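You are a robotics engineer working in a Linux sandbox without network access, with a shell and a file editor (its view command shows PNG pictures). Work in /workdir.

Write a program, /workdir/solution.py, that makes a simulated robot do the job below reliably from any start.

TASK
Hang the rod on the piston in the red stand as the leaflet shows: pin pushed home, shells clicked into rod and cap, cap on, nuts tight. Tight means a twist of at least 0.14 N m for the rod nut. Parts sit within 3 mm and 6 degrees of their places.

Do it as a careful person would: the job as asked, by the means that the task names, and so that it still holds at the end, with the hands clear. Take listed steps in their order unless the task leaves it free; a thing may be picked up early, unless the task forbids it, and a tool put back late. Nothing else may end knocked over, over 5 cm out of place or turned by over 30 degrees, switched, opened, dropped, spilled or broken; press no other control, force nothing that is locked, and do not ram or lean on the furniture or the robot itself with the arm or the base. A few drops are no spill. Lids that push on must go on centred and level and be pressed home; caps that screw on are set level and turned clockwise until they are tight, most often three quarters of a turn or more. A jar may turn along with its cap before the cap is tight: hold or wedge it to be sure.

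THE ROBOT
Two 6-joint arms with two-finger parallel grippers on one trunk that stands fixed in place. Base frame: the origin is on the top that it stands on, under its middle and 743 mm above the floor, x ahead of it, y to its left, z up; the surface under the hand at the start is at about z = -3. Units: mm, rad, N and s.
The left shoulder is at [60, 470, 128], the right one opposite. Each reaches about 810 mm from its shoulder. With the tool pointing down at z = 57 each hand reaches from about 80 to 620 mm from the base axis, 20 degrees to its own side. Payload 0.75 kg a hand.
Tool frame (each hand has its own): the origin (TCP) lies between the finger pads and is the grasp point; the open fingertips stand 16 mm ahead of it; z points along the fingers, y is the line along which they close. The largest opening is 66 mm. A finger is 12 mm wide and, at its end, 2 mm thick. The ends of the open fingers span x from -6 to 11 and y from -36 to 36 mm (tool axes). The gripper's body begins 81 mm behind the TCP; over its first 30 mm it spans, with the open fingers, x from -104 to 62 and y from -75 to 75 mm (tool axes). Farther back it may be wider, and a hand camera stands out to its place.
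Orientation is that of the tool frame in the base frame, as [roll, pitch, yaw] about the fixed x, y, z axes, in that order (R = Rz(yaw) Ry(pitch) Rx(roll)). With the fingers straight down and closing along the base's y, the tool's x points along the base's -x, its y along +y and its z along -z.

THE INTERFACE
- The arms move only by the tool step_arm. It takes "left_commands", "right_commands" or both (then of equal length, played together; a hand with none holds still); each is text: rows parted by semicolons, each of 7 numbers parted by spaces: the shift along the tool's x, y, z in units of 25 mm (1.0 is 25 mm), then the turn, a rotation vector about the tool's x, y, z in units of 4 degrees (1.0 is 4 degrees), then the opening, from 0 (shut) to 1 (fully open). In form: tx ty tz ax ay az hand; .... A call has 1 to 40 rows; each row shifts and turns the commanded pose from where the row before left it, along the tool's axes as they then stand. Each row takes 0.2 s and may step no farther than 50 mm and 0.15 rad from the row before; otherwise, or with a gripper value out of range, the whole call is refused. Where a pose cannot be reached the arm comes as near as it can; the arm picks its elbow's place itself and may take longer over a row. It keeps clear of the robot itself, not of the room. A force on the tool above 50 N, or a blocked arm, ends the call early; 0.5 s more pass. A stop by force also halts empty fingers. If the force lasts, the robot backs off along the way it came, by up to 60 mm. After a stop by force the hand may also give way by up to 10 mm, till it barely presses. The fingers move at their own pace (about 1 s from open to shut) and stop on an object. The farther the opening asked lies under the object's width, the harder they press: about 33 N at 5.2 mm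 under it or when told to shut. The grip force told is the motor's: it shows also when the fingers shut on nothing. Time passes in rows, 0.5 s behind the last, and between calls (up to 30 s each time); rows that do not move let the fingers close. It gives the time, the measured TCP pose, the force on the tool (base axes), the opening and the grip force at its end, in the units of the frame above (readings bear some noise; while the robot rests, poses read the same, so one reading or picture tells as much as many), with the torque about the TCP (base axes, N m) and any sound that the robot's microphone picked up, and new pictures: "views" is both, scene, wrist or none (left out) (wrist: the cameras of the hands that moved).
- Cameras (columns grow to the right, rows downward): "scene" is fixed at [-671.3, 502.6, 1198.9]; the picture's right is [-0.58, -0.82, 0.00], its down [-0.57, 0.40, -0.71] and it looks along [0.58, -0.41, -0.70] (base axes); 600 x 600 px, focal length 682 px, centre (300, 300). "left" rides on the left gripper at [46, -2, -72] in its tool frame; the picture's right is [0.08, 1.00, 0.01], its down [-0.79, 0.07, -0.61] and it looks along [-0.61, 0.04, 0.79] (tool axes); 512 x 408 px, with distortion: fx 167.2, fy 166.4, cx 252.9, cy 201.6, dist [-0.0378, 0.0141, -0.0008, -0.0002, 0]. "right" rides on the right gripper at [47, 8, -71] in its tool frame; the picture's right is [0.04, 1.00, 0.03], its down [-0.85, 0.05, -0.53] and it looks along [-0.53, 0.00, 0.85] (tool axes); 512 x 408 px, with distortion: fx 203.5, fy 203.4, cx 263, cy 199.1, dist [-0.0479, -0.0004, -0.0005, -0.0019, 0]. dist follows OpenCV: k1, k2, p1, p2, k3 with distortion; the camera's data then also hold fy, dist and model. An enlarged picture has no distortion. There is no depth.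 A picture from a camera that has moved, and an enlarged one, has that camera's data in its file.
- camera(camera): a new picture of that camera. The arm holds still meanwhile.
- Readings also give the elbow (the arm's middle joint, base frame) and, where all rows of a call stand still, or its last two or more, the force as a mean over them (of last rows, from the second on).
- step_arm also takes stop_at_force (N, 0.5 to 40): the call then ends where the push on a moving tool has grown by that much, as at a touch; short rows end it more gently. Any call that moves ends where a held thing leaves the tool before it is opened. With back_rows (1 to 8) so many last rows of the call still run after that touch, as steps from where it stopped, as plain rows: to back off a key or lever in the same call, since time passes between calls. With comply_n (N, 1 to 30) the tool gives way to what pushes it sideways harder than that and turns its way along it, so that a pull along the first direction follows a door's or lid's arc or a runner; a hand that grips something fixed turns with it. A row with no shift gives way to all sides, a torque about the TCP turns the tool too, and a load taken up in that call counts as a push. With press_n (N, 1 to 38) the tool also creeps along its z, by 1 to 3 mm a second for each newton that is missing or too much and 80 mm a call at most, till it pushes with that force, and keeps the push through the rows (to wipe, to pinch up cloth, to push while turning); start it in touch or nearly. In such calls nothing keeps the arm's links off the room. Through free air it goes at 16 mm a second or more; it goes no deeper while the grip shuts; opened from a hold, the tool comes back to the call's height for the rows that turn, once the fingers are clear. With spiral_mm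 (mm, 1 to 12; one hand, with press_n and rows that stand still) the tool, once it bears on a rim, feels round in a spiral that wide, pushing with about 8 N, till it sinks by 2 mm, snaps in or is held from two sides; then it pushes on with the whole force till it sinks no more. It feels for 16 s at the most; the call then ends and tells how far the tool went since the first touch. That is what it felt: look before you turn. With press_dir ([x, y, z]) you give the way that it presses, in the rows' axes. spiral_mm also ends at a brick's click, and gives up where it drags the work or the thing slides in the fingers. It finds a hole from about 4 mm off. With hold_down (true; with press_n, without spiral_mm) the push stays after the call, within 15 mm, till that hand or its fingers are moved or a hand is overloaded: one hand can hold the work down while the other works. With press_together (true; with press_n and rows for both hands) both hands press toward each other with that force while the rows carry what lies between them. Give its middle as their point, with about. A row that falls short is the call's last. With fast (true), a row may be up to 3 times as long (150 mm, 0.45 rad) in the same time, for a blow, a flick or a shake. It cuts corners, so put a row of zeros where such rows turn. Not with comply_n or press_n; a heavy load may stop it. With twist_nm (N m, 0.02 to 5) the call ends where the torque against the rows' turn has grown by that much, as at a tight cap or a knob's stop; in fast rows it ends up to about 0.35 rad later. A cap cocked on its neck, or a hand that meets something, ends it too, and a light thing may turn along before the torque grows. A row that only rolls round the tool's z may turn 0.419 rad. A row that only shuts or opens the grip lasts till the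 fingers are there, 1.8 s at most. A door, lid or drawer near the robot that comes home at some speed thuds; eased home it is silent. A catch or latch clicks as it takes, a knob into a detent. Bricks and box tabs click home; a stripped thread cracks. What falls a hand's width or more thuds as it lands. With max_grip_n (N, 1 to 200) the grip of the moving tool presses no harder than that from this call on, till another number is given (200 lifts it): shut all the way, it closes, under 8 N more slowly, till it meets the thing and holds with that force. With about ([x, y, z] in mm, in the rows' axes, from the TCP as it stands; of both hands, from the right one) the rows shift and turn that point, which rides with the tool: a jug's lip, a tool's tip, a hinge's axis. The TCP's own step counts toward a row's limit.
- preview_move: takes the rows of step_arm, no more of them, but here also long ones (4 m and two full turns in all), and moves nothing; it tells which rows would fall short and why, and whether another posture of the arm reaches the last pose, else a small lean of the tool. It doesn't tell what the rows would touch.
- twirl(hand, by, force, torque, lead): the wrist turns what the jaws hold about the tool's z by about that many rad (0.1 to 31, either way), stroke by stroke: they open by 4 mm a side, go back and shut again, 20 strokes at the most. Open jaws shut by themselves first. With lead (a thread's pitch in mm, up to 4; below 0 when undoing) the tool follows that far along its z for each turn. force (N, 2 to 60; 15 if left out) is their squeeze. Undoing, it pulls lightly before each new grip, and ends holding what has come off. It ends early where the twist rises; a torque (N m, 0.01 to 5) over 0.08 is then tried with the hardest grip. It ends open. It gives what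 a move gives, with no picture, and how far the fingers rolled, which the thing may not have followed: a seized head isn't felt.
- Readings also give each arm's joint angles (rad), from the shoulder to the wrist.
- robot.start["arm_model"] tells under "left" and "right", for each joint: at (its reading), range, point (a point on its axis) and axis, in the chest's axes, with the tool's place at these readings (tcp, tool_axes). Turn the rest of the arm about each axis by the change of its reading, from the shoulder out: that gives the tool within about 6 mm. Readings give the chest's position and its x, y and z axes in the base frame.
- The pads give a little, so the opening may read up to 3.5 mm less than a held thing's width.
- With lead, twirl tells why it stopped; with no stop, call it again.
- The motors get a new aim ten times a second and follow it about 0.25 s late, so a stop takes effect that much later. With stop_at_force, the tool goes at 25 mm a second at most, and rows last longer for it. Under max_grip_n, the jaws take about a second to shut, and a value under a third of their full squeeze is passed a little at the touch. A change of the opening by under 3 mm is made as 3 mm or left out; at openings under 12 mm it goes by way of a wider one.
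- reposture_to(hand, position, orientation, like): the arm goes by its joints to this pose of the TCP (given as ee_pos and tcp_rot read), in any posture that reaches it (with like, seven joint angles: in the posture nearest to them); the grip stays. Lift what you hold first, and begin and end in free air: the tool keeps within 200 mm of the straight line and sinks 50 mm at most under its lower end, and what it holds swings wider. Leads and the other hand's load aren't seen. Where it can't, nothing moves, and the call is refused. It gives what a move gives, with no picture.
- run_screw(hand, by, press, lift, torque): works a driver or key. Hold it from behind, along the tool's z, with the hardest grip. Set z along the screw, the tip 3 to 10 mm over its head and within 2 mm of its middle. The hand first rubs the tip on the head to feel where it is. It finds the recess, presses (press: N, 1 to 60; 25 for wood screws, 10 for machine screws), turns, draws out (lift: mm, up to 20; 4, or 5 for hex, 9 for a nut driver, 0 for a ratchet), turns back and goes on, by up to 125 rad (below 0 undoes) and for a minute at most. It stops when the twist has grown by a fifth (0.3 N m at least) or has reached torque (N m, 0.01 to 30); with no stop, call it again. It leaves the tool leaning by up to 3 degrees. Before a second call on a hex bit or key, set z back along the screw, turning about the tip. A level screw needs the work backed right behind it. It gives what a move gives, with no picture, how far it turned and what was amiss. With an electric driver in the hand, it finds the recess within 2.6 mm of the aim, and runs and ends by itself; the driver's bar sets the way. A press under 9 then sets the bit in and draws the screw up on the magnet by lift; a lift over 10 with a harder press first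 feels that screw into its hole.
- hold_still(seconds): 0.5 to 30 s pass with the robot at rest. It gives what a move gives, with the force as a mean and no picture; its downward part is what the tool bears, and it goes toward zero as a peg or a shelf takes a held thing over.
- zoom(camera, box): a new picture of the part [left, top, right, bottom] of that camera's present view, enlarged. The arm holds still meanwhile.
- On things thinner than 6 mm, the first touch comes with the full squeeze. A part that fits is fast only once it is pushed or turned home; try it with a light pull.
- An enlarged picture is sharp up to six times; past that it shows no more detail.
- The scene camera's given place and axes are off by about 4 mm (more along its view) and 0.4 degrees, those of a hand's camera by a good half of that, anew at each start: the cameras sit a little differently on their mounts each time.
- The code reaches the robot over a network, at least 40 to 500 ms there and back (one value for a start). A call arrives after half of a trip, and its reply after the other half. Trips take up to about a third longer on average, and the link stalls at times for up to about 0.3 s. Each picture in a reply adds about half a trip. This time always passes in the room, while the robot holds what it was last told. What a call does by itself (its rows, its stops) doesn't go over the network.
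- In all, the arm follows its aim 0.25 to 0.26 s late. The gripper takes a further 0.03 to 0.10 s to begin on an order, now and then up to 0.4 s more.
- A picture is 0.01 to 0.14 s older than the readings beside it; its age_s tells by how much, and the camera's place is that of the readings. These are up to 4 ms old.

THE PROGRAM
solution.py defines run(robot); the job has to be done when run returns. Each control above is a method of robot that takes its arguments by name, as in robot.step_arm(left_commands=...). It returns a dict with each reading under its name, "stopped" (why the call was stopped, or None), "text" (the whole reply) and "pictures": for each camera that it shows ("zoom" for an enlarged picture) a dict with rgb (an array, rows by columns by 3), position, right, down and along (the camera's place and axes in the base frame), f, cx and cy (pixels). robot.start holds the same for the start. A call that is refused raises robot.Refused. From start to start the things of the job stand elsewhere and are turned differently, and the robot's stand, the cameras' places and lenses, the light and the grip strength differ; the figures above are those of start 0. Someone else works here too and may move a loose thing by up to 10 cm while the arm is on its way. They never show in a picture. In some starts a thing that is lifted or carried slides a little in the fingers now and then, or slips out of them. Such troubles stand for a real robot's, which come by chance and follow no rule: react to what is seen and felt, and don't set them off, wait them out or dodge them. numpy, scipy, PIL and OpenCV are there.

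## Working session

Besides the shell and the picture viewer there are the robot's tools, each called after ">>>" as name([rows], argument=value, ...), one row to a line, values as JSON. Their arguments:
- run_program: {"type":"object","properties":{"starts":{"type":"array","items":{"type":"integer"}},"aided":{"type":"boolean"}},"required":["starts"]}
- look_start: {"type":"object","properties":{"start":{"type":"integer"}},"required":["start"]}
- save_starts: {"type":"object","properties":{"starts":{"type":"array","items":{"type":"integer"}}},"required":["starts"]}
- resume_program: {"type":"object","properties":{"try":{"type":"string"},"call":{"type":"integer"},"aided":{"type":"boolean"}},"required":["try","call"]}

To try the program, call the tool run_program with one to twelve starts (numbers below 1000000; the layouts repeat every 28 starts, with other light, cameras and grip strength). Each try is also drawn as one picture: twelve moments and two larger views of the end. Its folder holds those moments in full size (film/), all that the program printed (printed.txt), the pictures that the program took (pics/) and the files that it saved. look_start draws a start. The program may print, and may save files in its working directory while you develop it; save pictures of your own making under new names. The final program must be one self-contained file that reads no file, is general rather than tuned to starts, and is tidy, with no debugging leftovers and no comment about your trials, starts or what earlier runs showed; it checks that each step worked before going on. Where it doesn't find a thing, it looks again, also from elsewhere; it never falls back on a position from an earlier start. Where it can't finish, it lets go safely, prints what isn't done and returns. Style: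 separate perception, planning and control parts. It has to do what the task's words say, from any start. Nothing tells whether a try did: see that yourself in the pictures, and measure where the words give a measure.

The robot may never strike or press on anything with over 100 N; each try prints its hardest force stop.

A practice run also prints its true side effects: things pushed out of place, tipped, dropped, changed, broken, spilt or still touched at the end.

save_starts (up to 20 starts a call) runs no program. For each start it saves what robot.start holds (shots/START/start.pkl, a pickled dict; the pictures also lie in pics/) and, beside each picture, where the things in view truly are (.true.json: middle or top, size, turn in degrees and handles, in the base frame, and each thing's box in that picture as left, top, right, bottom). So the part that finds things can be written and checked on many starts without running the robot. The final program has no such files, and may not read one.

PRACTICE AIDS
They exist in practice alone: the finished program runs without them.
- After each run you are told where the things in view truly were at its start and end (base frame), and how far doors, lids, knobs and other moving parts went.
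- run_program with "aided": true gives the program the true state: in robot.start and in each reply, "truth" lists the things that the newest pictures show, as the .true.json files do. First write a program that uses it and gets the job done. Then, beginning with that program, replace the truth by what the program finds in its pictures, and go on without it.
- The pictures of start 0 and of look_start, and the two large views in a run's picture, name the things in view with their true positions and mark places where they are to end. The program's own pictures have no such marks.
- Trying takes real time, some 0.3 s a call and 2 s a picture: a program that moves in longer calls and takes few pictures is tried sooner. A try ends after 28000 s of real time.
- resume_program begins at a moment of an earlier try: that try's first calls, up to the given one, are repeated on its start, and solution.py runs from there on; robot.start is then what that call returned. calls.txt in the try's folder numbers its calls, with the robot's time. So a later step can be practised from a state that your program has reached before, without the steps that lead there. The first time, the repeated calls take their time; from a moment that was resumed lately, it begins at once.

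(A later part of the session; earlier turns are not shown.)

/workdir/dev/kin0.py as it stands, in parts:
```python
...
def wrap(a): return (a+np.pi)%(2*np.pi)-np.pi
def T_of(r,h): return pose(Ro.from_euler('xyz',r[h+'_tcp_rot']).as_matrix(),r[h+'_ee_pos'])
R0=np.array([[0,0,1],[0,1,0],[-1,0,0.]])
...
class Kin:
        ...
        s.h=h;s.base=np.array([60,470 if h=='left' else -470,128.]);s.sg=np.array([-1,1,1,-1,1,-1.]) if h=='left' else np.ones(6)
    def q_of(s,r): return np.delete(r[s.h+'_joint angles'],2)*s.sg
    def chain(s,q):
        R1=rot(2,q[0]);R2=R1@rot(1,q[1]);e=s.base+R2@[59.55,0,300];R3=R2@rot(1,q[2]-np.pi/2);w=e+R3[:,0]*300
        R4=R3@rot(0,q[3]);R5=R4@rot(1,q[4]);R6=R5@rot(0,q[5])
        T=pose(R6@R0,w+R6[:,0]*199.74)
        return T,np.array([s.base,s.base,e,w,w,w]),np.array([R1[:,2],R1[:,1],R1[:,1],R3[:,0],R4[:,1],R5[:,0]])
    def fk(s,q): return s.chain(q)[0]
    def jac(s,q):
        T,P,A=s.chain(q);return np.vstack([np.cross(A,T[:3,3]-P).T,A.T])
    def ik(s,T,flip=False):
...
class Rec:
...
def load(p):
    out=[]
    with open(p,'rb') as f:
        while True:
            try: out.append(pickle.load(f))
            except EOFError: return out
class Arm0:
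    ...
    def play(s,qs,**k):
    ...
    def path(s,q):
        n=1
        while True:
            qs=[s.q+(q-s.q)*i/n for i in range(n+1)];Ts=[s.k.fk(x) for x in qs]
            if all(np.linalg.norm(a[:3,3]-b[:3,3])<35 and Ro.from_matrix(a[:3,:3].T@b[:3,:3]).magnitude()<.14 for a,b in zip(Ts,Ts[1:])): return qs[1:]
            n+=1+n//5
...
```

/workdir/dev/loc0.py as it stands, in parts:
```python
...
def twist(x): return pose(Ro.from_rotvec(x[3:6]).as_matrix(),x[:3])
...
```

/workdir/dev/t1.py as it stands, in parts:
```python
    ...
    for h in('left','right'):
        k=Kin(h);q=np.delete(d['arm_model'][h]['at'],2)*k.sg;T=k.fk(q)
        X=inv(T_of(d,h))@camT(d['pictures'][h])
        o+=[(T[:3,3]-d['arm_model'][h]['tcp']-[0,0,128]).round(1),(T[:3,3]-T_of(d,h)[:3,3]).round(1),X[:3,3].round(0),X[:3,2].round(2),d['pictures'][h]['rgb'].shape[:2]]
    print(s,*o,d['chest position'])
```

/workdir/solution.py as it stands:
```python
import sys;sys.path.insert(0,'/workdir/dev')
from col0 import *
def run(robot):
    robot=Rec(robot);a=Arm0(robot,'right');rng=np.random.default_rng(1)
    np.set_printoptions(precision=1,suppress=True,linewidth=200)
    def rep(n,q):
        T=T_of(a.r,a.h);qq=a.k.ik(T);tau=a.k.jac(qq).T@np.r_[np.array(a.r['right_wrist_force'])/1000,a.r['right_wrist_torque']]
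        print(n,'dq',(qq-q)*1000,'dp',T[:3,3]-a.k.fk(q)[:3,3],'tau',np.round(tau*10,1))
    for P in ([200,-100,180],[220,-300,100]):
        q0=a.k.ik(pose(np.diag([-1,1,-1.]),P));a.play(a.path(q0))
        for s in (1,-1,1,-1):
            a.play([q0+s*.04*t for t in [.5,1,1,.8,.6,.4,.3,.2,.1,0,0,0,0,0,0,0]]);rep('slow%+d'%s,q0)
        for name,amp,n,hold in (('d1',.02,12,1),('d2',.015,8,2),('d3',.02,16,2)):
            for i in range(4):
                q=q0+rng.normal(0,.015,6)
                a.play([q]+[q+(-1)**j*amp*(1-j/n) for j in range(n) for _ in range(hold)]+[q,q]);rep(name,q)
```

>>> run_program(starts=[4,8,12], aided=true)

```text
start 4: the program ran to its end; ended at 175 s after 34 calls; force stops 0; side effects: none; picture: runs/006_start4/film.png
truly, at the start (base frame, mm): studded rod middle [174.0, 174.0, 10.0], turned 167.0 degrees; wrist pin middle [183.0, 309.0, 21.0], turned -92.0 degrees; rod cap middle [302.0, 42.0, 15.0], turned -147.0 degrees; bearing shell middle [180.0, -243.0, 11.0], turned 28.0 degrees; bearing shell middle [172.0, -330.0, 11.0], turned -123.0 degrees; rod nut middle [347.0, -216.0, 5.0], turned 68.0 degrees; rod nut middle [244.0, -318.0, 5.0], turned 40.0 degrees; bare piston middle [181.0, -12.0, 38.0], turned 178.0 degrees; leaflet middle [495.0, 219.0, 133.0], turned -91.0 degrees
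truly, at the end (base frame, mm): studded rod middle [174.0, 174.0, 10.0], turned 167.0 degrees; wrist pin middle [183.0, 309.0, 21.0], turned -92.0 degrees; rod cap middle [302.0, 42.0, 15.0], turned -147.0 degrees; bearing shell middle [180.0, -243.0, 11.0], turned 28.0 degrees; bearing shell middle [172.0, -330.0, 11.0], turned -123.0 degrees; rod nut middle [347.0, -216.0, 5.0], turned 68.0 degrees; rod nut middle [244.0, -318.0, 5.0], turned 40.0 degrees; bare piston middle [181.0, -12.0, 38.0], turned 178.0 degrees; leaflet middle [495.0, 219.0, 133.0], turned -91.0 degrees
au [-0.3  6.4  2.   0.5 -1.1 -0.1]
d1 dq [  7.   11.2   0.3 -14.8   5.    7.2] dp [ 0.  -0.5 -4.4] tau [-3.2  2.8 -1.7 -1.8 -2.6 -0.1]
d2 dq [  8.7   8.6   2.  -15.3   0.1   8.7] dp [-0.3  0.2 -4. ] tau [ 1.2  1.  -3.4  1.  -2.3  0.2]
d2 dq [  2.6   2.8  11.4 -14.3   0.6   2.9] dp [ 0.9 -3.1 -4.6] tau [ 1.7 11.6 21.5  0.5  8.6 -0.3]
d2 dq [  4.8   6.    2.1 -11.4  -0.8   4.7] dp [ 0.3 -0.1 -3. ] tau [ 1.4 -6.1 -5.8  0.9 -0.3  0.2]
d2 dq [  8.    9.9  -1.9 -11.4  -0.6   4.1] dp [-0.4  1.4 -3.3] tau [  2.2  -2.6 -16.    0.8  -9.4  -0. ]
d3 dq [  4.9   4.8   6.3 -15.6  -4.1   7.8] dp [ 0.9 -0.9 -3.7] tau [-0.5  1.1  0.6 -0.4 -0.6  0.1]
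d3 dq [  5.    7.8   2.8 -14.4  -2.    7.3] dp [ 0.9 -0.1 -3.9] tau [ 2.6  1.9 -1.6  1.2 -1.8 -0.1]
d3 dq [  8.7   6.8   0.9 -12.4   2.7  11.7] dp [-1.1  0.  -2.9] tau [-2.1 -0.1 -6.8 -1.2 -4.4  0.4]
d3 dq [  6.6   6.8   4.8 -14.9   1.2   8.4] dp [-0.1 -1.1 -4.1] tau [ 0.2  0.1  2.5  0.3  2.8 -0.1]
slow+1 dq [ 6.5  3.2  8.5 -7.8  1.7  6.4] dp [-2.3 -2.3 -3. ] tau [ 2.3  8.6 11.5  2.   0.4 -0.3]
slow-1 dq [ -3.9  -9.8  -3.6 -12.6  -2.2   2.2] dp [ 3.6 -0.8  3.3] tau [-2.  -2.7 -3.8 -2.9 -0.8 -0.7]
slow+1 dq [11.9  0.2 13.3 -9.3 -0.  12.5] dp [-3.8 -2.5 -3.6] tau [ 0.9  7.7 11.5  0.6  2.  -0.3]
slow-1 dq [-1.5 -8.5 -4.1 -9.5 -1.8  3.2] dp [2.8 0.  3.1] tau [-2.1 -6.3 -7.9 -2.7 -1.1 -0.6]
d1 dq [ 0.5 -4.2  9.1 -9.  -8.8  6.9] dp [ 0.3 -1.9 -1.5] tau [-1.2  0.4  2.1 -1.7  1.9 -0.1]
d1 dq [ -1.8  -0.8   4.6 -10.   -5.2   7. ] dp [ 1.3 -1.9 -1.1] tau [-2.6  2.3  9.3 -3.   3.5 -0.6]
d1 dq [ 3.5  0.3  0.1 -7.4 -4.9  2.4] dp [ 1.   0.3 -0.1] tau [  4.4  -1.6 -11.2   2.9  -5.   -0. ]
d1 dq [-0.1  0.4  5.3 -9.2 -8.   5. ] dp [ 1.1 -1.3 -1.5] tau [-0.   1.1  0.1 -0.2 -1.5  0. ]
d2 dq [ 0.8  0.2  2.7 -8.4 -2.9  0.7] dp [ 0.7 -1.1 -0.8] tau [ 1.   1.8  5.4  0.1  1.3 -0.1]
d2 dq [  5.1  -4.4   3.8 -11.5  -2.1  11. ] dp [ 0.2 -1.1  0. ] tau [-1.8  0.4  1.6 -1.   1.8  0.5]
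d2 dq [  4.3  -0.5   4.1 -11.2  -3.7   9.1] dp [ 0.3 -1.1 -1. ] tau [1.1 3.  5.  0.9 0.1 0.1]
d2 dq [ 1.5 -4.   2.4 -5.6 -2.   1.7] dp [ 0.3 -0.7  0.3] tau [-1.7 -1.7 -4.  -0.7 -0.5  0.1]
d3 dq [  4.1   0.9   0.8 -11.   -5.8   8.9] dp [ 1.4 -0.  -0.4] tau [ 0.1 -0.1 -5.4  0.6 -2.6  0.7]
d3 dq [ 1.  -0.8  5.4 -9.9 -5.2  2.6] dp [ 0.6 -1.6 -1.2] tau [-0.9  4.1  4.9 -1.8  0.3 -0.9]
d3 dq [  1.6   3.8  -0.4 -10.8  -5.7   6.8] dp [ 1.9 -0.2 -0.8] tau [ -1.4   1.4 -11.1  -2.2  -7.9  -0.4]
d3 dq [ 3.5  1.9  3.1 -9.4 -3.7  4.4] dp [ 0.4 -0.8 -1.3] tau [-1.8  3.1  2.3 -0.8 -0.2  0.7]

start 8: the program ran to its end; ended at 169 s after 34 calls; force stops 0; side effects: none; picture: runs/006_start8/film.png
truly, at the start (base frame, mm): studded rod middle [190.0, 206.0, 9.0], turned -158.0 degrees; wrist pin middle [183.0, 337.0, 20.0], turned -93.0 degrees; rod cap middle [381.0, -97.0, 14.0], turned 54.0 degrees; bearing shell middle [293.0, -31.0, 9.0], turned 142.0 degrees; bearing shell middle [325.0, -209.0, 9.0], turned -150.0 degrees; rod nut middle [278.0, 62.0, 4.0], turned 160.0 degrees; rod nut middle [350.0, -361.0, 4.0], turned 126.0 degrees; bare piston middle [176.0, 16.0, 37.0], turned 177.0 degrees; leaflet middle [513.0, 197.0, 133.0], turned -85.0 degrees
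truly, at the end (base frame, mm): studded rod middle [190.0, 206.0, 9.0], turned -158.0 degrees; wrist pin middle [183.0, 337.0, 20.0], turned -93.0 degrees; rod cap middle [381.0, -97.0, 14.0], turned 54.0 degrees; bearing shell middle [293.0, -31.0, 9.0], turned 142.0 degrees; bearing shell middle [325.0, -209.0, 9.0], turned -150.0 degrees; rod nut middle [278.0, 62.0, 4.0], turned 160.0 degrees; rod nut middle [350.0, -361.0, 4.0], turned 126.0 degrees; bare piston middle [176.0, 16.0, 37.0], turned 177.0 degrees; leaflet middle [513.0, 197.0, 133.0], turned -85.0 degrees
] tau [ 2.8  1.8 -2.6  0.5 -3.6 -0.3]
d1 dq [  3.9   6.5   4.8 -13.3   3.6   4.8] dp [ 0.5 -1.8 -3.9] tau [-0.4  5.3  7.  -0.7  1.8 -0.1]
d2 dq [  5.3   5.4   5.9 -16.    4.4   5.4] dp [ 0.3 -2.2 -3.9] tau [ 0.1  7.2 17.2 -0.1  7.8 -0.1]
d2 dq [  3.7   5.1   9.  -18.7   1.1   5.6] dp [ 1.5 -2.7 -4.8] tau [ 1.7  6.1 -2.   0.3 -4.1 -0.6]
d2 dq [ 10.6   6.3  -5.8 -16.4   5.2  14. ] dp [-0.7  1.  -0.7] tau [ 0.7 -2.2 -2.   0.7 -0.8 -0.2]
d2 dq [ 11.    9.4   2.2 -13.   -0.1  12.3] dp [-1.6  0.7 -4.3] tau [ 3.3  1.9 -3.7  1.7 -3.3  0.3]
d3 dq [  6.7  11.2   3.9 -17.7   0.7  11.9] dp [ 0.6 -0.9 -5.5] tau [ 2.   3.6 -3.6  0.3 -5.3 -0.4]
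d3 dq [  7.7   2.1  11.2 -15.4  -5.1  12.2] dp [-0.5 -1.4 -4.2] tau [ 0.5  1.8 -3.  -0.1 -2.  -0.2]
d3 dq [  5.9   0.6   8.1 -13.9  -0.1  11.1] dp [-0.3 -1.9 -2.6] tau [-0.6  5.2 -0.2 -0.2 -2.3 -0. ]
d3 dq [  6.8   8.    7.6 -13.9  -2.4  10.4] dp [-0.3 -0.9 -5.4] tau [1.2 5.3 5.6 0.1 0.6 0.3]
slow+1 dq [  8.5  -1.2  11.1 -11.2  -2.   15.1] dp [-2.2 -2.4 -2.7] tau [-2.   7.3 11.6 -0.9  1.6  0.1]
slow-1 dq [  0.5 -11.5  -1.8  -8.8  -1.6   9.9] dp [ 1.9 -0.1  3.2] tau [-0.  -6.4 -8.9 -0.1 -1.8  0.5]
slow+1 dq [  9.2  -2.   13.3 -10.3  -1.4   8.3] dp [-3.  -2.8 -3.1] tau [ 4.2  6.6  7.   3.6 -0.2 -0. ]
slow-1 dq [ -4.1  -9.2  -0.1 -12.7  -6.3   3. ] dp [ 3.4 -1.1  2.2] tau [-3.5 -6.1 -9.2 -4.3 -1.8 -1. ]
d1 dq [ -1.1  -7.4   5.9 -10.6  -0.9   6.1] dp [ 0.5 -2.6  0.1] tau [-0.2  2.   1.3 -1.4 -0.4 -0.3]
d1 dq [ 4.  -4.3  1.4 -8.5  0.2  9. ] dp [ 0.2 -0.7  0.6] tau [-0.3  1.9 -9.5  0.4 -7.   0.5]
d1 dq [ 5.1 -6.7  7.  -9.7 -3.9  9. ] dp [-0.5 -1.4 -0.3] tau [ 1.5  1.8 -1.   1.2 -1.   0.6]
d1 dq [ 6.1 -6.2  0.6 -9.8  2.6 11.2] dp [-0.1 -0.7  1.3] tau [ 1.5 -2.6 -8.8  1.4 -2.8  0.6]
d2 dq [  0.6  -8.9   3.2 -11.    3.6   5.5] dp [ 0.2 -2.4  1.2] tau [ 1.8 -0.4  1.7  0.7  2.1 -0.2]
d2 dq [ 0.  -3.8  5.2 -7.5  0.8  6. ] dp [-0.2 -2.2 -0.5] tau [ 0.2  2.6  4.7 -1.7 -0.  -1. ]
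d2 dq [ 0.8 -6.9  4.6 -8.3 -4.9  1.3] dp [ 0.7 -1.1  0.4] tau [ 2.7 -0.5 -3.7  2.3 -2.9  0.5]
d2 dq [  0.1  -4.8   3.9 -12.8  -1.6   8.6] dp [ 1.1 -2.2  0.1] tau [-1.3  2.9  5.9 -1.2  2.1 -0. ]
d3 dq [  1.1  -6.2   5.  -10.3  -6.6   6.6] dp [ 1.1 -1.2  0.1] tau [ 0.9  1.2 -0.2 -0.1 -0.7 -0.1]
d3 dq [ 0.1 -3.3  2.7 -6.7 -0.1  6.3] dp [ 0.3 -1.4  0.1] tau [ 0.2 -0.2 -1.7  0.6 -0.   0.5]
d3 dq [ 2.3 -1.4 -0.7 -9.1  1.2  4.6] dp [ 0.8 -0.7  0.5] tau [-0.5 -1.2 -7.4 -1.3 -3.4 -0.2]
d3 dq [ 1.1  0.8  0.4 -9.4  0.2  5.1] dp [ 0.9 -1.1 -0.3] tau [ 0.5  1.4 -8.8  0.3 -6.7 -0. ]

start 12: the program ran to its end; ended at 162 s after 34 calls; force stops 0; side effects: none; picture: runs/006_start12/film.png
truly, at the start (base frame, mm): studded rod middle [108.0, 177.0, 7.0], turned 161.0 degrees; wrist pin middle [179.0, 332.0, 19.0], turned -92.0 degrees; rod cap middle [336.0, -87.0, 12.0], turned 36.0 degrees; bearing shell middle [189.0, -305.0, 8.0], turned -2.0 degrees; bearing shell middle [203.0, -424.0, 8.0], turned -110.0 degrees; rod nut middle [47.0, -100.0, 2.0], turned -5.0 degrees; leaflet middle [377.0, 218.0, 121.0], turned -81.0 degrees; bare piston middle [176.0, 11.0, 37.0], turned 178.0 degrees
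truly, at the end (base frame, mm): studded rod middle [108.0, 177.0, 7.0], turned 161.0 degrees; wrist pin middle [179.0, 332.0, 19.0], turned -92.0 degrees; rod cap middle [336.0, -87.0, 12.0], turned 36.0 degrees; bearing shell middle [189.0, -305.0, 8.0], turned -2.0 degrees; bearing shell middle [203.0, -424.0, 8.0], turned -110.0 degrees; rod nut middle [47.0, -100.0, 2.0], turned -5.0 degrees; leaflet middle [377.0, 218.0, 121.0], turned -81.0 degrees; bare piston middle [176.0, 11.0, 37.0], turned 178.0 degrees
 1.4 -4.7  0.3]
d1 dq [ 2.9  8.6 -1.  -6.5  0.7  4.5] dp [ 0.3  0.5 -3.1] tau [ -2.5  -4.1 -10.9  -1.7  -5.    0.1]
d1 dq [ 4.6  9.8 -3.8 -5.2  4.3  3.4] dp [-0.5  0.8 -2.7] tau [ 1.7 -0.2 -5.6  1.1 -4.5  0.8]
d2 dq [ 6.   1.8  8.5 -7.4 -6.4  7.1] dp [-1.  -0.2 -3.3] tau [ 1.5 -0.5 -2.3  0.8 -0.9  0.6]
d2 dq [  2.7   7.    0.8 -11.7   5.7   2.9] dp [ 0.9 -1.3 -3.1] tau [-3.5  3.6  2.9 -2.1  0.8 -0.6]
d2 dq [ 5.9  4.6  2.2 -7.8  2.   9.5] dp [-1.  -0.3 -2.5] tau [ 0.3  1.8 -2.4  0.  -1.9  0.2]
d2 dq [ 0.3  3.9 -2.6 -7.9  5.4  3. ] dp [ 1.3 -0.7 -0.7] tau [-0.8 -1.7  1.6 -1.3  1.2 -0.5]
d3 dq [ 1.6  6.5  4.2 -6.4 -0.3  3.1] dp [ 0.3 -0.9 -3.8] tau [-3.1  6.3  3.4 -2.  -1.4 -0.1]
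d3 dq [ 1.7  4.4  6.2 -6.8  0.8  4.9] dp [ 0.2 -1.5 -3.6] tau [-1.3  6.   6.8 -0.6  2.4  0.2]
d3 dq [  4.5   4.8   1.8 -11.4   4.    9.2] dp [ 0.1 -1.1 -2.4] tau [-0.4  0.7  4.  -0.3  3.  -0.2]
d3 dq [ 3.5  6.9  1.3 -7.5  2.   6.3] dp [-0.1 -0.4 -3.1] tau [ 0.2  2.2 -5.1 -0.3 -4.1  0.1]
slow+1 dq [ 7.   5.1  8.7 -0.5  2.9 12.7] dp [-3.6 -1.6 -3.5] tau [ 2.1  8.8 12.8  3.6  1.9  1.2]
slow-1 dq [-2.4 -9.4 -5.8 -3.2 -2.1 -4.7] dp [2.6 1.1 3.8] tau [ -2.7  -5.5 -12.3  -3.6  -3.6  -1.1]
slow+1 dq [ 6.7  0.1 11.9  0.8  0.4  6.7] dp [-4.  -1.8 -3.2] tau [ 2.   5.3  3.2  2.9 -1.1  0.7]
slow-1 dq [ -3.4 -12.4  -2.2  -0.1  -2.8   0.1] dp [1.7 0.6 3.5] tau [-0.  -5.4 -7.  -0.3 -1.3 -0. ]
d1 dq [ 0.7 -1.   6.3 -1.8 -3.   1.9] dp [-0.9 -1.2 -1.5] tau [ 0.4  3.8  2.2 -0.5 -1.6 -0.4]
d1 dq [ 1.5 -1.3  2.1 -3.6 -0.8  5.4] dp [-0.1 -0.6 -0.3] tau [-0.1  2.3  5.4 -0.4  2.5 -0. ]
d1 dq [ 6.  -1.9  2.4 -4.2 -3.6  7.5] dp [-0.5  0.4 -0.2] tau [ 1.9 -0.5  0.3  1.9 -0.6  0.5]
d1 dq [ 2.7 -3.2  4.7 -1.3 -5.2  4.2] dp [-0.6 -0.1 -0.5] tau [-1.7  1.   3.1 -1.1  0.2  0.1]
d2 dq [ 4.3 -8.3  7.5 -4.  -0.8  6.1] dp [-1.7 -1.3 -0.1] tau [ 1.4  4.3 14.9  1.1  6.1  0.4]
d2 dq [ 3.  -1.   6.1 -1.1 -1.6  7. ] dp [-1.5 -0.9 -1.4] tau [ 0.6  4.7  1.3  0.5 -2.4  0.4]
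d2 dq [-4.1 -2.3  4.6 -2.3 -2.  -3.1] dp [ 0.3 -1.7 -0.7] tau [-2.1  0.2  6.  -2.6  4.6 -0.5]
d2 dq [ 0.6 -1.3  4.5 -3.2 -4.7  1.8] dp [-0.  -0.7 -0.9] tau [ 0.6  1.2 -3.6  0.2 -2.6 -0.6]
d3 dq [-0.2 -1.2  4.3 -4.6 -4.6 -1. ] dp [ 0.4 -0.9 -0.9] tau [-1.1  0.4 -0.6 -2.  -1.3 -0.6]
d3 dq [ 0.6  3.5  0.  -2.7 -2.3  1. ] dp [ 0.5  0.  -0.8] tau [ 0.1  0.2 -7.9 -0.9 -6.7 -0.3]
d3 dq [-0.4  0.1  1.6 -1.3 -5.6  0.4] dp [ 0.6  0.2 -0.5] tau [ 1.9  0.3 -7.1  1.3 -4.1  0.7]
d3 dq [-1.6 -4.   5.3 -1.6 -0.2  3.1] dp [-0.6 -1.6 -0.5] tau [-0.7  3.4  5.6 -1.1  0.3 -0.1]
```

```bash
cd /workdir; ls -la --time-style=full-iso runs; cat runs/*6_start4/printed.txt; grep -h slow runs/*_start8/printed.txt runs/*_start12/printed.txt
```

```text
total 32
drwxr-xr-x 8 agent agent 4096 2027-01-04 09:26:49.338755862 +0000 .
drwxr-xr-x 8 agent agent 4096 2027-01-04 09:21:37.175793067 +0000 ..
drwxr-xr-x 4 agent agent 4096 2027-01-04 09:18:17.814734287 +0000 003_start4
drwxr-xr-x 4 agent agent 4096 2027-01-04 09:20:40.546740307 +0000 004_start4
drwxr-xr-x 4 agent agent 4096 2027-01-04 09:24:32.526750092 +0000 005_start4
drwxr-xr-x 4 agent agent 4096 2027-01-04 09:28:25.834759932 +0000 006_start12
drwxr-xr-x 4 agent agent 4096 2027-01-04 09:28:30.946760148 +0000 006_start4
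drwxr-xr-x 4 agent agent 4096 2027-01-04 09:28:30.806760142 +0000 006_start8
slow+1 dq [ 6.8 21.2  8.3 -7.4  4.6  6.1] dp [ -1.8  -1.4 -10.8] tau [ 0.8 14.1  9.3  1.3 -0.5  0.3]
slow-1 dq [  1.1  -0.6  -5.9 -19.    5.4   7.1] dp [ 3.2 -0.9  2. ] tau [-1.8 -7.1 -3.3 -1.7  1.2 -0.2]
slow+1 dq [  8.   21.1   4.4 -10.4   2.3   5.8] dp [-1.2 -0.1 -9.6] tau [ 2.2  6.9 -1.3  1.7 -4.1  0.9]
slow-1 dq [ -2.8  -2.3  -4.9 -13.4   2.8   0.4] dp [ 3.7 -0.9  2.4] tau [-2.8 -8.7 -8.6 -2.4 -2.4 -0.5]
d1 dq [  2.6   7.7   3.1 -10.7  -0.9   3.9] dp [ 0.9 -0.6 -3.9] tau [ 0.3  3.9  0.7 -0.4 -1.  -0.3]
d1 dq [  4.7   8.5   4.8 -12.7   0.6   5.2] dp [ 0.3 -1.1 -4.7] tau [ 0.3  7.6  4.1  0.1 -1.6  0. ]
d1 dq [  4.   12.6   5.9 -15.3   1.7   8.8] dp [ 0.9 -1.5 -6.7] tau [-0.3  6.4  2.   0.5 -1.1 -0.1]
d1 dq [  7.   11.2   0.3 -14.8   5.    7.2] dp [ 0.  -0.5 -4.4] tau [-3.2  2.8 -1.7 -1.8 -2.6 -0.1]
d2 dq [  8.7   8.6   2.  -15.3   0.1   8.7] dp [-0.3  0.2 -4. ] tau [ 1.2  1.  -3.4  1.  -2.3  0.2]
d2 dq [  2.6   2.8  11.4 -14.3   0.6   2.9] dp [ 0.9 -3.1 -4.6] tau [ 1.7 11.6 21.5  0.5  8.6 -0.3]
d2 dq [  4.8   6.    2.1 -11.4  -0.8   4.7] dp [ 0.3 -0.1 -3. ] tau [ 1.4 -6.1 -5.8  0.9 -0.3  0.2]
d2 dq [  8.    9.9  -1.9 -11.4  -0.6   4.1] dp [-0.4  1.4 -3.3] tau [  2.2  -2.6 -16.    0.8  -9.4  -0. ]
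d3 dq [  4.9   4.8   6.3 -15.6  -4.1   7.8] dp [ 0.9 -0.9 -3.7] tau [-0.5  1.1  0.6 -0.4 -0.6  0.1]
d3 dq [  5.    7.8   2.8 -14.4  -2.    7.3] dp [ 0.9 -0.1 -3.9] tau [ 2.6  1.9 -1.6  1.2 -1.8 -0.1]
d3 dq [  8.7   6.8   0.9 -12.4   2.7  11.7] dp [-1.1  0.  -2.9] tau [-2.1 -0.1 -6.8 -1.2 -4.4  0.4]
d3 dq [  6.6   6.8   4.8 -14.9   1.2   8.4] dp [-0.1 -1.1 -4.1] tau [ 0.2  0.1  2.5  0.3  2.8 -0.1]
slow+1 dq [ 6.5  3.2  8.5 -7.8  1.7  6.4] dp [-2.3 -2.3 -3. ] tau [ 2.3  8.6 11.5  2.   0.4 -0.3]
slow-1 dq [ -3.9  -9.8  -3.6 -12.6  -2.2   2.2] dp [ 3.6 -0.8  3.3] tau [-2.  -2.7 -3.8 -2.9 -0.8 -0.7]
slow+1 dq [11.9  0.2 13.3 -9.3 -0.  12.5] dp [-3.8 -2.5 -3.6] tau [ 0.9  7.7 11.5  0.6  2.  -0.3]
slow-1 dq [-1.5 -8.5 -4.1 -9.5 -1.8  3.2] dp [2.8 0.  3.1] tau [-2.1 -6.3 -7.9 -2.7 -1.1 -0.6]
d1 dq [ 0.5 -4.2  9.1 -9.  -8.8  6.9] dp [ 0.3 -1.9 -1.5] tau [-1.2  0.4  2.1 -1.7  1.9 -0.1]
d1 dq [ -1.8  -0.8   4.6 -10.   -5.2   7. ] dp [ 1.3 -1.9 -1.1] tau [-2.6  2.3  9.3 -3.   3.5 -0.6]
d1 dq [ 3.5  0.3  0.1 -7.4 -4.9  2.4] dp [ 1.   0.3 -0.1] tau [  4.4  -1.6 -11.2   2.9  -5.   -0. ]
d1 dq [-0.1  0.4  5.3 -9.2 -8.   5. ] dp [ 1.1 -1.3 -1.5] tau [-0.   1.1  0.1 -0.2 -1.5  0. ]
d2 dq [ 0.8  0.2  2.7 -8.4 -2.9  0.7] dp [ 0.7 -1.1 -0.8] tau [ 1.   1.8  5.4  0.1  1.3 -0.1]
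d2 dq [  5.1  -4.4   3.8 -11.5  -2.1  11. ] dp [ 0.2 -1.1  0. ] tau [-1.8  0.4  1.6 -1.   1.8  0.5]
d2 dq [  4.3  -0.5   4.1 -11.2  -3.7   9.1] dp [ 0.3 -1.1 -1. ] tau [1.1 3.  5.  0.9 0.1 0.1]
d2 dq [ 1.5 -4.   2.4 -5.6 -2.   1.7] dp [ 0.3 -0.7  0.3] tau [-1.7 -1.7 -4.  -0.7 -0.5  0.1]
d3 dq [  4.1   0.9   0.8 -11.   -5.8   8.9] dp [ 1.4 -0.  -0.4] tau [ 0.1 -0.1 -5.4  0.6 -2.6  0.7]
d3 dq [ 1.  -0.8  5.4 -9.9 -5.2  2.6] dp [ 0.6 -1.6 -1.2] tau [-0.9  4.1  4.9 -1.8  0.3 -0.9]
d3 dq [  1.6   3.8  -0.4 -10.8  -5.7   6.8] dp [ 1.9 -0.2 -0.8] tau [ -1.4   1.4 -11.1  -2.2  -7.9  -0.4]
d3 dq [ 3.5  1.9  3.1 -9.4 -3.7  4.4] dp [ 0.4 -0.8 -1.3] tau [-1.8  3.1  2.3 -0.8 -0.2  0.7]
slow+1 dq [  8.7  16.9   8.  -11.5   0.3   8.8] dp [-1.5 -0.7 -9. ] tau [ 0.1  9.6 -0.1  1.2 -4.8  1.3]
slow-1 dq [ -3.3  -2.6  -1.8 -11.1  -0.4  -2.3] dp [ 3.4 -0.9  1.6] tau [ 1.6 -4.9 -6.3 -0.3 -2.4 -1. ]
slow+1 dq [ 11.9  17.9   7.3 -10.9   4.4  12.8] dp [-3.  -0.8 -9.2] tau [ 1.4 10.   5.7  1.8 -1.1  0.8]
slow-1 dq [  1.1  -1.4  -3.1 -15.7   0.4   4.7] dp [ 2.7 -0.4  1.5] tau [-4.4 -4.4 -2.2 -2.5  0.3 -0.9]
slow+1 dq [  8.5  -1.2  11.1 -11.2  -2.   15.1] dp [-2.2 -2.4 -2.7] tau [-2.   7.3 11.6 -0.9  1.6  0.1]
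slow-1 dq [  0.5 -11.5  -1.8  -8.8  -1.6   9.9] dp [ 1.9 -0.1  3.2] tau [-0.  -6.4 -8.9 -0.1 -1.8  0.5]
slow+1 dq [  9.2  -2.   13.3 -10.3  -1.4   8.3] dp [-3.  -2.8 -3.1] tau [ 4.2  6.6  7.   3.6 -0.2 -0. ]
slow-1 dq [ -4.1  -9.2  -0.1 -12.7  -6.3   3. ] dp [ 3.4 -1.1  2.2] tau [-3.5 -6.1 -9.2 -4.3 -1.8 -1. ]
slow+1 dq [ 5.  17.6  6.6 -4.3  1.5  3.9] dp [-1.4 -0.6 -8.9] tau [ 0.2 15.9 13.5  1.   0.8  0.1]
slow-1 dq [ -2.5  -2.7 -10.8 -10.8   2.3  -0.8] dp [3.6 0.7 4.3] tau [-3.8 -9.8 -9.7 -2.8 -2.3 -0.6]
slow+1 dq [ 9.8 19.4  6.1 -9.1  8.  12.6] dp [-2.7 -1.3 -9.4] tau [ 2.1 14.3 10.   2.1  0.1  0.8]
slow-1 dq [ -2.4  -6.1  -4.6 -10.8  -0.4  -0.7] dp [ 3.2 -0.3  3.8] tau [-2.9 -7.6 -8.5 -2.7 -1.6 -1. ]
slow+1 dq [ 7.   5.1  8.7 -0.5  2.9 12.7] dp [-3.6 -1.6 -3.5] tau [ 2.1  8.8 12.8  3.6  1.9  1.2]
slow-1 dq [-2.4 -9.4 -5.8 -3.2 -2.1 -4.7] dp [2.6 1.1 3.8] tau [ -2.7  -5.5 -12.3  -3.6  -3.6  -1.1]
slow+1 dq [ 6.7  0.1 11.9  0.8  0.4  6.7] dp [-4.  -1.8 -3.2] tau [ 2.   5.3  3.2  2.9 -1.1  0.7]
slow-1 dq [ -3.4 -12.4  -2.2  -0.1  -2.8   0.1] dp [1.7 0.6 3.5] tau [-0.  -5.4 -7.  -0.3 -1.3 -0. ]
```

```bash
cd /workdir; cat > dev/t5.py <<'E'
import sys,time;sys.path.insert(0,'/workdir/dev')
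from loc0 import *
np.set_printoptions(precision=2,suppress=True,linewidth=200)
L=load('runs/005_start4/log.pkl')
def grav(k,q,off=8):
    T,P,A=k.chain(q);tau=np.zeros(6)
    for m,p,n in((.79,P[1]+(P[2]-P[1])*.87,2),(.73,P[2]+(P[3]-P[2])*.62,3),(.95,P[3]+T[:3,2]*85-T[:3,0]*off,6)):
        tau[:n]+=np.einsum('ij,ij->i',np.cross(p-P[:n],[0,0,-9.81*m/1000]),A[:n])
    return tau
def qest(k,r):
    q=k.q_of(r);T=T_of(r,k.h);F=k.fk(q);J=k.jac(q)
    e=np.r_[T[:3,3]-F[:3,3],Ro.from_matrix(T[:3,:3]@F[:3,:3].T).as_rotvec()]
    W=np.r_[[1/.05]*3,[1/.0006]*3]
    d=np.linalg.lstsq(np.vstack([J*W[:,None],np.eye(6)/.0006]),np.r_[e*W,np.zeros(6)],rcond=None)[0]
    return q+d,d,(e-J@d)[3:]
for h in('right','left'):
    k=Kin(h);D=[];prev=k.q_of(L[0][3]);q0=prev;st=[]
    for n,t,kw,r in L:
        if n=='step_arm' and t[0]==h:
            q,d,e=qest(k,r);st.append(np.r_[d,e]*1000);D.append((t[1],q,np.tanh((t[1]-prev)/.02)));prev=t[1]
    print('reading scatter mrad',np.std(st,0))
    D=[d for d in D if np.abs(d[2]).max()>.5]
    def res(x):
        o=[]
        for c,q,s in D:
            g=grav(k,q,x[24]);ct=k.ik(twist(x[:6]*[1,1,1,.001,.001,.001])@k.fk(c))
            if ct is None: ct=c
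            o.append((ct-q)*1000+x[6:12]*g-(x[12:18]+x[18:24]*abs(g))*s)
        return np.array(o)
    f=least_squares(lambda x:np.r_[res(x).ravel(),x*.01],np.r_[np.zeros(24),8],loss='soft_l1');x=f.x
    print(h,len(D),'res',res(x).std(0),'T',x[:6],'sag',x[6:12],'fr',x[12:18],x[18:24],x[24])
    print(' start offset',(k.ik(twist(x[:6]*[1,1,1,.001,.001,.001])@k.fk(q0))-q0)*1000,'sag at start',x[6:12]*grav(k,q0,x[24]),grav(k,q0))
E
python3 dev/t5.py
```

```text
reading scatter mrad [0.53 0.62 0.55 0.42 0.57 0.37 0.63 0.59 0.53]
right 25 res [2.76 3.55 5.35 2.73 3.67 3.17] T [  4.25   2.06   3.15   7.16 -15.26   1.93] sag [  0.     2.03   2.49  -1.64  20.87 121.18] fr [6.03 5.65 3.74 0.09 3.87 4.15] [  0.     0.39   1.07  15.6  -13.6  -56.94] 6.2358301015997295
 start offset [  1.48  -5.04 -13.89  -0.58   2.08  -0.6 ] sag at start [ 0.    8.01 10.04 -0.04  0.74 -0.07] [ 0.    3.97  4.05  0.03  0.05 -0.  ]
reading scatter mrad [0.48 0.39 0.65 0.63 0.51 0.45 0.41 0.58 0.63]
left 14 res [1.61 2.92 3.23 2.13 2.02 3.66] T [  1.96  -3.7    7.67 -22.18  -9.54   0.61] sag [  0.     2.54   1.49  10.13  18.54 116.19] fr [ 6.49 12.92  4.88 -0.58  1.72  6.95] [  0.    -0.76   0.94   5.93 -10.41  13.46] -10.873753852047917
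 start offset [  1.42 -24.52   9.01  -1.36  -8.6    0.26] sag at start [ 0.   23.95  5.51  0.85 -0.98 -0.09] [ 0.    9.51  3.77 -0.06  0.03  0.  ]
```

```bash
cd /workdir; mkdir -p src; cat > src/00_head.py <<'E'
"""Hangs a connecting rod on a piston: rod, pin, shells, cap and nuts.

PERCEPTION  locates the cameras on the bench's own speckle and fits edge models of the parts.
PLANNING    holds the arms' kinematics, their calibration, clearances and the choice of grasps.
CONTROL     drives the soft joints and carries out the leaflet's steps, checking each one.

Lengths are in mm and angles in rad. Poses are 4 x 4 matrices in the base frame.
"""
import itertools

import cv2
import numpy as np
from scipy.optimize import least_squares
from scipy.spatial import ConvexHull
from scipy.spatial.transform import Rotation

HANDS = ('left', 'right')
EX, EY, EZ = np.eye(3)
DEG = np.pi / 180


class Failed(Exception):
    """A step did not work out."""


def rot(axis, angle):
    """Rotation matrix about the x (0), y (1) or z (2) axis."""
    c, s = np.cos(angle), np.sin(angle)
    i, j = (axis + 1) % 3, (axis + 2) % 3
    R = np.eye(3)
    R[i, i], R[i, j], R[j, i], R[j, j] = c, -s, s, c
    return R


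def pose(R=None, p=(0, 0, 0)):
    T = np.eye(4)
    if R is not None:
        T[:3, :3] = R
    T[:3, 3] = p
    return T


def shift(p):
    return pose(None, p)


def turn(axis, angle):
    return pose(rot(axis, angle))


def inv(T):
    return pose(T[:3, :3].T, -T[:3, :3].T @ T[:3, 3])


def apply(T, points):
    return np.asarray(points, float) @ T[:3, :3].T + T[:3, 3]


def twist(x):
    """Pose from a shift and a rotation vector."""
    return pose(cv2.Rodrigues(np.array(x[3:6], float))[0], x[:3])


def untwist(T):
    return np.r_[T[:3, 3], Rotation.from_matrix(T[:3, :3]).as_rotvec()]


def gap(A, B):
    """Distance and angle between two poses."""
    x = untwist(inv(A) @ B)
    return norm(x[:3]), norm(x[3:])


def norm(v):
    return np.linalg.norm(v, axis=-1)


def unit(v):
    v = np.asarray(v, float)
    return v / np.maximum(norm(v), 1e-12)[..., None]


def wrap(angle):
    return (angle + np.pi) % (2 * np.pi) - np.pi


def frame(z, y, p=(0, 0, 0)):
    """Pose with the given z axis and its y axis as near to y as can be."""
    z = unit(z)
    x = unit(np.cross(y, z))
    return pose(np.column_stack([x, np.cross(z, x), z]), p)
E
cat > src/20_kinematics.py <<'E'
# ======================================================================================
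# PLANNING
# ======================================================================================

class Kinematics:
    """One arm as its motors know it. The left arm's angles are mirrored to match the right's."""

    FLANGE = np.array([[0, 0, 1], [0, 1, 0], [-1, 0, 0.]])

    def __init__(self, hand, start):
        model = start['arm_model'][hand]
        points = np.array(model['point'])
        self.hand = hand
        self.sign = np.array([-1, 1, 1, -1, 1, -1.]) if hand == 'left' else np.ones(6)
        self.shoulder = points[1] + start['chest position']
        upper = points[3] - points[1]
        self.upper = norm(upper)
        self.fore = norm(points[5] - points[3])
        self.reach = norm(model['tcp'] - points[5])
        heading = rot(2, model['at'][0] * self.sign[0])[:, 0]
        self.crank = np.arctan2(upper @ heading, upper[2]) - model['at'][1]
        self.low, self.high = np.delete(model['range'], 2, axis=0).T

    def chain(self, q):
        """The tool's pose, and a point on each joint's axis with that axis."""
        R1 = rot(2, q[0])
        elbow = self.shoulder + R1 @ rot(1, q[1] + self.crank)[:, 2] * self.upper
        R3 = R1 @ rot(1, q[1] + q[2] - np.pi / 2)
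        wrist = elbow + R3[:, 0] * self.fore
        R4 = R3 @ rot(0, q[3])
        R5 = R4 @ rot(1, q[4])
        T = pose(R5 @ rot(0, q[5]) @ self.FLANGE, wrist + R5[:, 0] * self.reach)
        points = np.array([self.shoulder, self.shoulder, elbow, wrist, wrist, wrist])
        return T, points, np.array([EZ, R1[:, 1], R1[:, 1], R3[:, 0], R4[:, 1], R5[:, 0]])

    def fk(self, q):
        return self.chain(q)[0]

    def jacobian(self, q):
        T, points, axes = self.chain(q)
        return np.vstack([np.cross(axes, T[:3, 3] - points).T, axes.T])

    def gravity(self, q):
        """Rough torques (N m) of the arm's own weight."""
        T, points, axes = self.chain(q)
        links = ((0.79, points[1] + (points[2] - points[1]) * 0.87, 2),
                 (0.73, points[2] + (points[3] - points[2]) * 0.62, 3),
                 (0.95, points[3] + T[:3, 2] * 85 - T[:3, 0] * 8, 6))
        torque = np.zeros(6)
        for mass, centre, n in links:
            lever = (centre - points[:n]) * mass * 9.81e-3
            torque[:n] += lever[:, 0] * axes[:n, 1] - lever[:, 1] * axes[:n, 0]
        return torque

    def ik(self, T):
        """Joint angles for a tool pose (elbow up, wrist bent down), or None when too far."""
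        w = T[:3, 3] - self.reach * T[:3, 2] - self.shoulder
        a, b, d = self.upper, self.fore, norm(w)
        if not 60 < d < a + b - 0.5:
            return None
        q1 = np.arctan2(w[1], w[0])
        q2 = (np.arctan2(np.hypot(w[0], w[1]), w[2]) - self.crank
              - np.arccos((a * a + d * d - b * b) / (2 * a * d)))
        q3 = np.arccos((d * d - a * a - b * b) / (2 * a * b)) + self.crank
        M = (rot(2, q1) @ rot(1, q2 + q3 - np.pi / 2)).T @ T[:3, :3] @ self.FLANGE.T
        return np.array([q1, q2, q3, np.arctan2(M[1, 0], -M[2, 0]),
                         np.arccos(np.clip(M[0, 0], -1, 1)), np.arctan2(M[0, 1], M[0, 2])])

    def read(self, reply):
        """Joint angles from a reply; the finer position reading sharpens the rounded angles."""
        q = np.delete(reply[self.hand + '_joint angles'], 2) * self.sign
        T, F = self.read_pose(reply), self.fk(q)
        error = np.r_[T[:3, 3] - F[:3, 3], untwist(pose(T[:3, :3] @ F[:3, :3].T))[3:]]
        weight = np.repeat([0.012, 1], 3)
        A = np.vstack([self.jacobian(q) * weight[:, None], np.eye(6)])
        return q + np.linalg.lstsq(A, np.r_[error * weight, np.zeros(6)], rcond=None)[0]

    def read_pose(self, reply):
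        R = Rotation.from_euler('xyz', reply[self.hand + '_tcp_rot']).as_matrix()
        return pose(R, reply[self.hand + '_ee_pos'])
E
cat > dev/build.sh <<'E'
#!/bin/bash
# usage: build.sh [experiment.py]  -> dev/lib.py (all of src) and solution.py (lib + optional experiment)
cd /workdir; python3 - "$@" <<'P'
import glob,sys
t='\n\n\n'.join(open(f).read().strip('\n') for f in sorted(glob.glob('src/*.py')))+'\n'
open('dev/lib.py','w').write(t)
if len(sys.argv)>1: t+='\n\nimport sys;sys.path.insert(0,"/workdir/dev")\n'+''.join(open(f).read() for f in sys.argv[1:])
open('solution.py','w').write(t)
P
E
chmod +x dev/build.sh; cat > dev/e1.py <<'E'
from kin0 import Rec,row,Arm0
def run(robot):
    robot=Rec(robot);a=Arm0(robot,'right');rng=np.random.default_rng(1);k=Kinematics('right',robot.start)
    np.set_printoptions(precision=1,suppress=True,linewidth=200);out=open('out.txt','w')
    w=np.array([4,7,6,2,1,2.5])*1e-3;b=np.zeros(6);last=np.zeros(6);q=None
    def step(goal):
        nonlocal q,b,w,last
        d=goal-q;s=np.sign(d)*(abs(d)>np.array([.4,.4,.5,.8,.8,1.5])*1e-3)
        c=goal+b+s*w
        a.play([c,c]);qn=k.read(a.r);err=goal-qn
        moved=s*(qn-q)>.3e-3
        delta=np.where(s!=0,err,0)
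        rev=s*last<0
        b+=np.where(rev,delta/2,delta);w+=np.where(rev,s*delta/2,0);w=np.maximum(w,0)
        last=np.where(moved,s,last);q=qn
        print(s.astype(int),'err',err*1000,'dp',k.fk(q)[:3,3]-k.fk(goal)[:3,3],'b',b*1000,'w',w*1000,file=out)
    for P in ([200,-100,180],[220,-300,100]):
        T=pose(np.diag([-1,1,-1.]),P);q0=k.ik(T);a.play(a.path(q0+b));q=k.read(a.r);last*=0
        for i in range(4): step(q0)
        for j in range(3):
            print(file=out);T=shift(rng.normal(0,2,3))@T
            for i in range(3): step(k.ik(T))
        print(file=out)
        for i in range(8): T=shift([3,0,0])@T;step(k.ik(T))
        print(file=out)
E
dev/build.sh dev/e1.py
```

```text
(no output)
```

>>> run_program(starts=[4], aided=true)

```text
start 4: the program ran to its end; ended at 65 s after 44 calls; force stops 0; side effects: none; picture: runs/007_start4/film.png
truly, at the start (base frame, mm): studded rod middle [174.0, 174.0, 10.0], turned 167.0 degrees; wrist pin middle [183.0, 309.0, 21.0], turned -92.0 degrees; rod cap middle [302.0, 42.0, 15.0], turned -147.0 degrees; bearing shell middle [180.0, -243.0, 11.0], turned 28.0 degrees; bearing shell middle [172.0, -330.0, 11.0], turned -123.0 degrees; rod nut middle [347.0, -216.0, 5.0], turned 68.0 degrees; rod nut middle [244.0, -318.0, 5.0], turned 40.0 degrees; bare piston middle [181.0, -12.0, 38.0], turned 178.0 degrees; leaflet middle [495.0, 219.0, 133.0], turned -91.0 degrees
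truly, at the end (base frame, mm): studded rod middle [174.0, 174.0, 10.0], turned 167.0 degrees; wrist pin middle [183.0, 309.0, 21.0], turned -92.0 degrees; rod cap middle [302.0, 42.0, 15.0], turned -147.0 degrees; bearing shell middle [180.0, -243.0, 11.0], turned 28.0 degrees; bearing shell middle [172.0, -330.0, 11.0], turned -123.0 degrees; rod nut middle [347.0, -216.0, 5.0], turned 68.0 degrees; rod nut middle [244.0, -318.0, 5.0], turned 40.0 degrees; bare piston middle [181.0, -12.0, 38.0], turned 178.0 degrees; leaflet middle [495.0, 219.0, 133.0], turned -91.0 degrees
```

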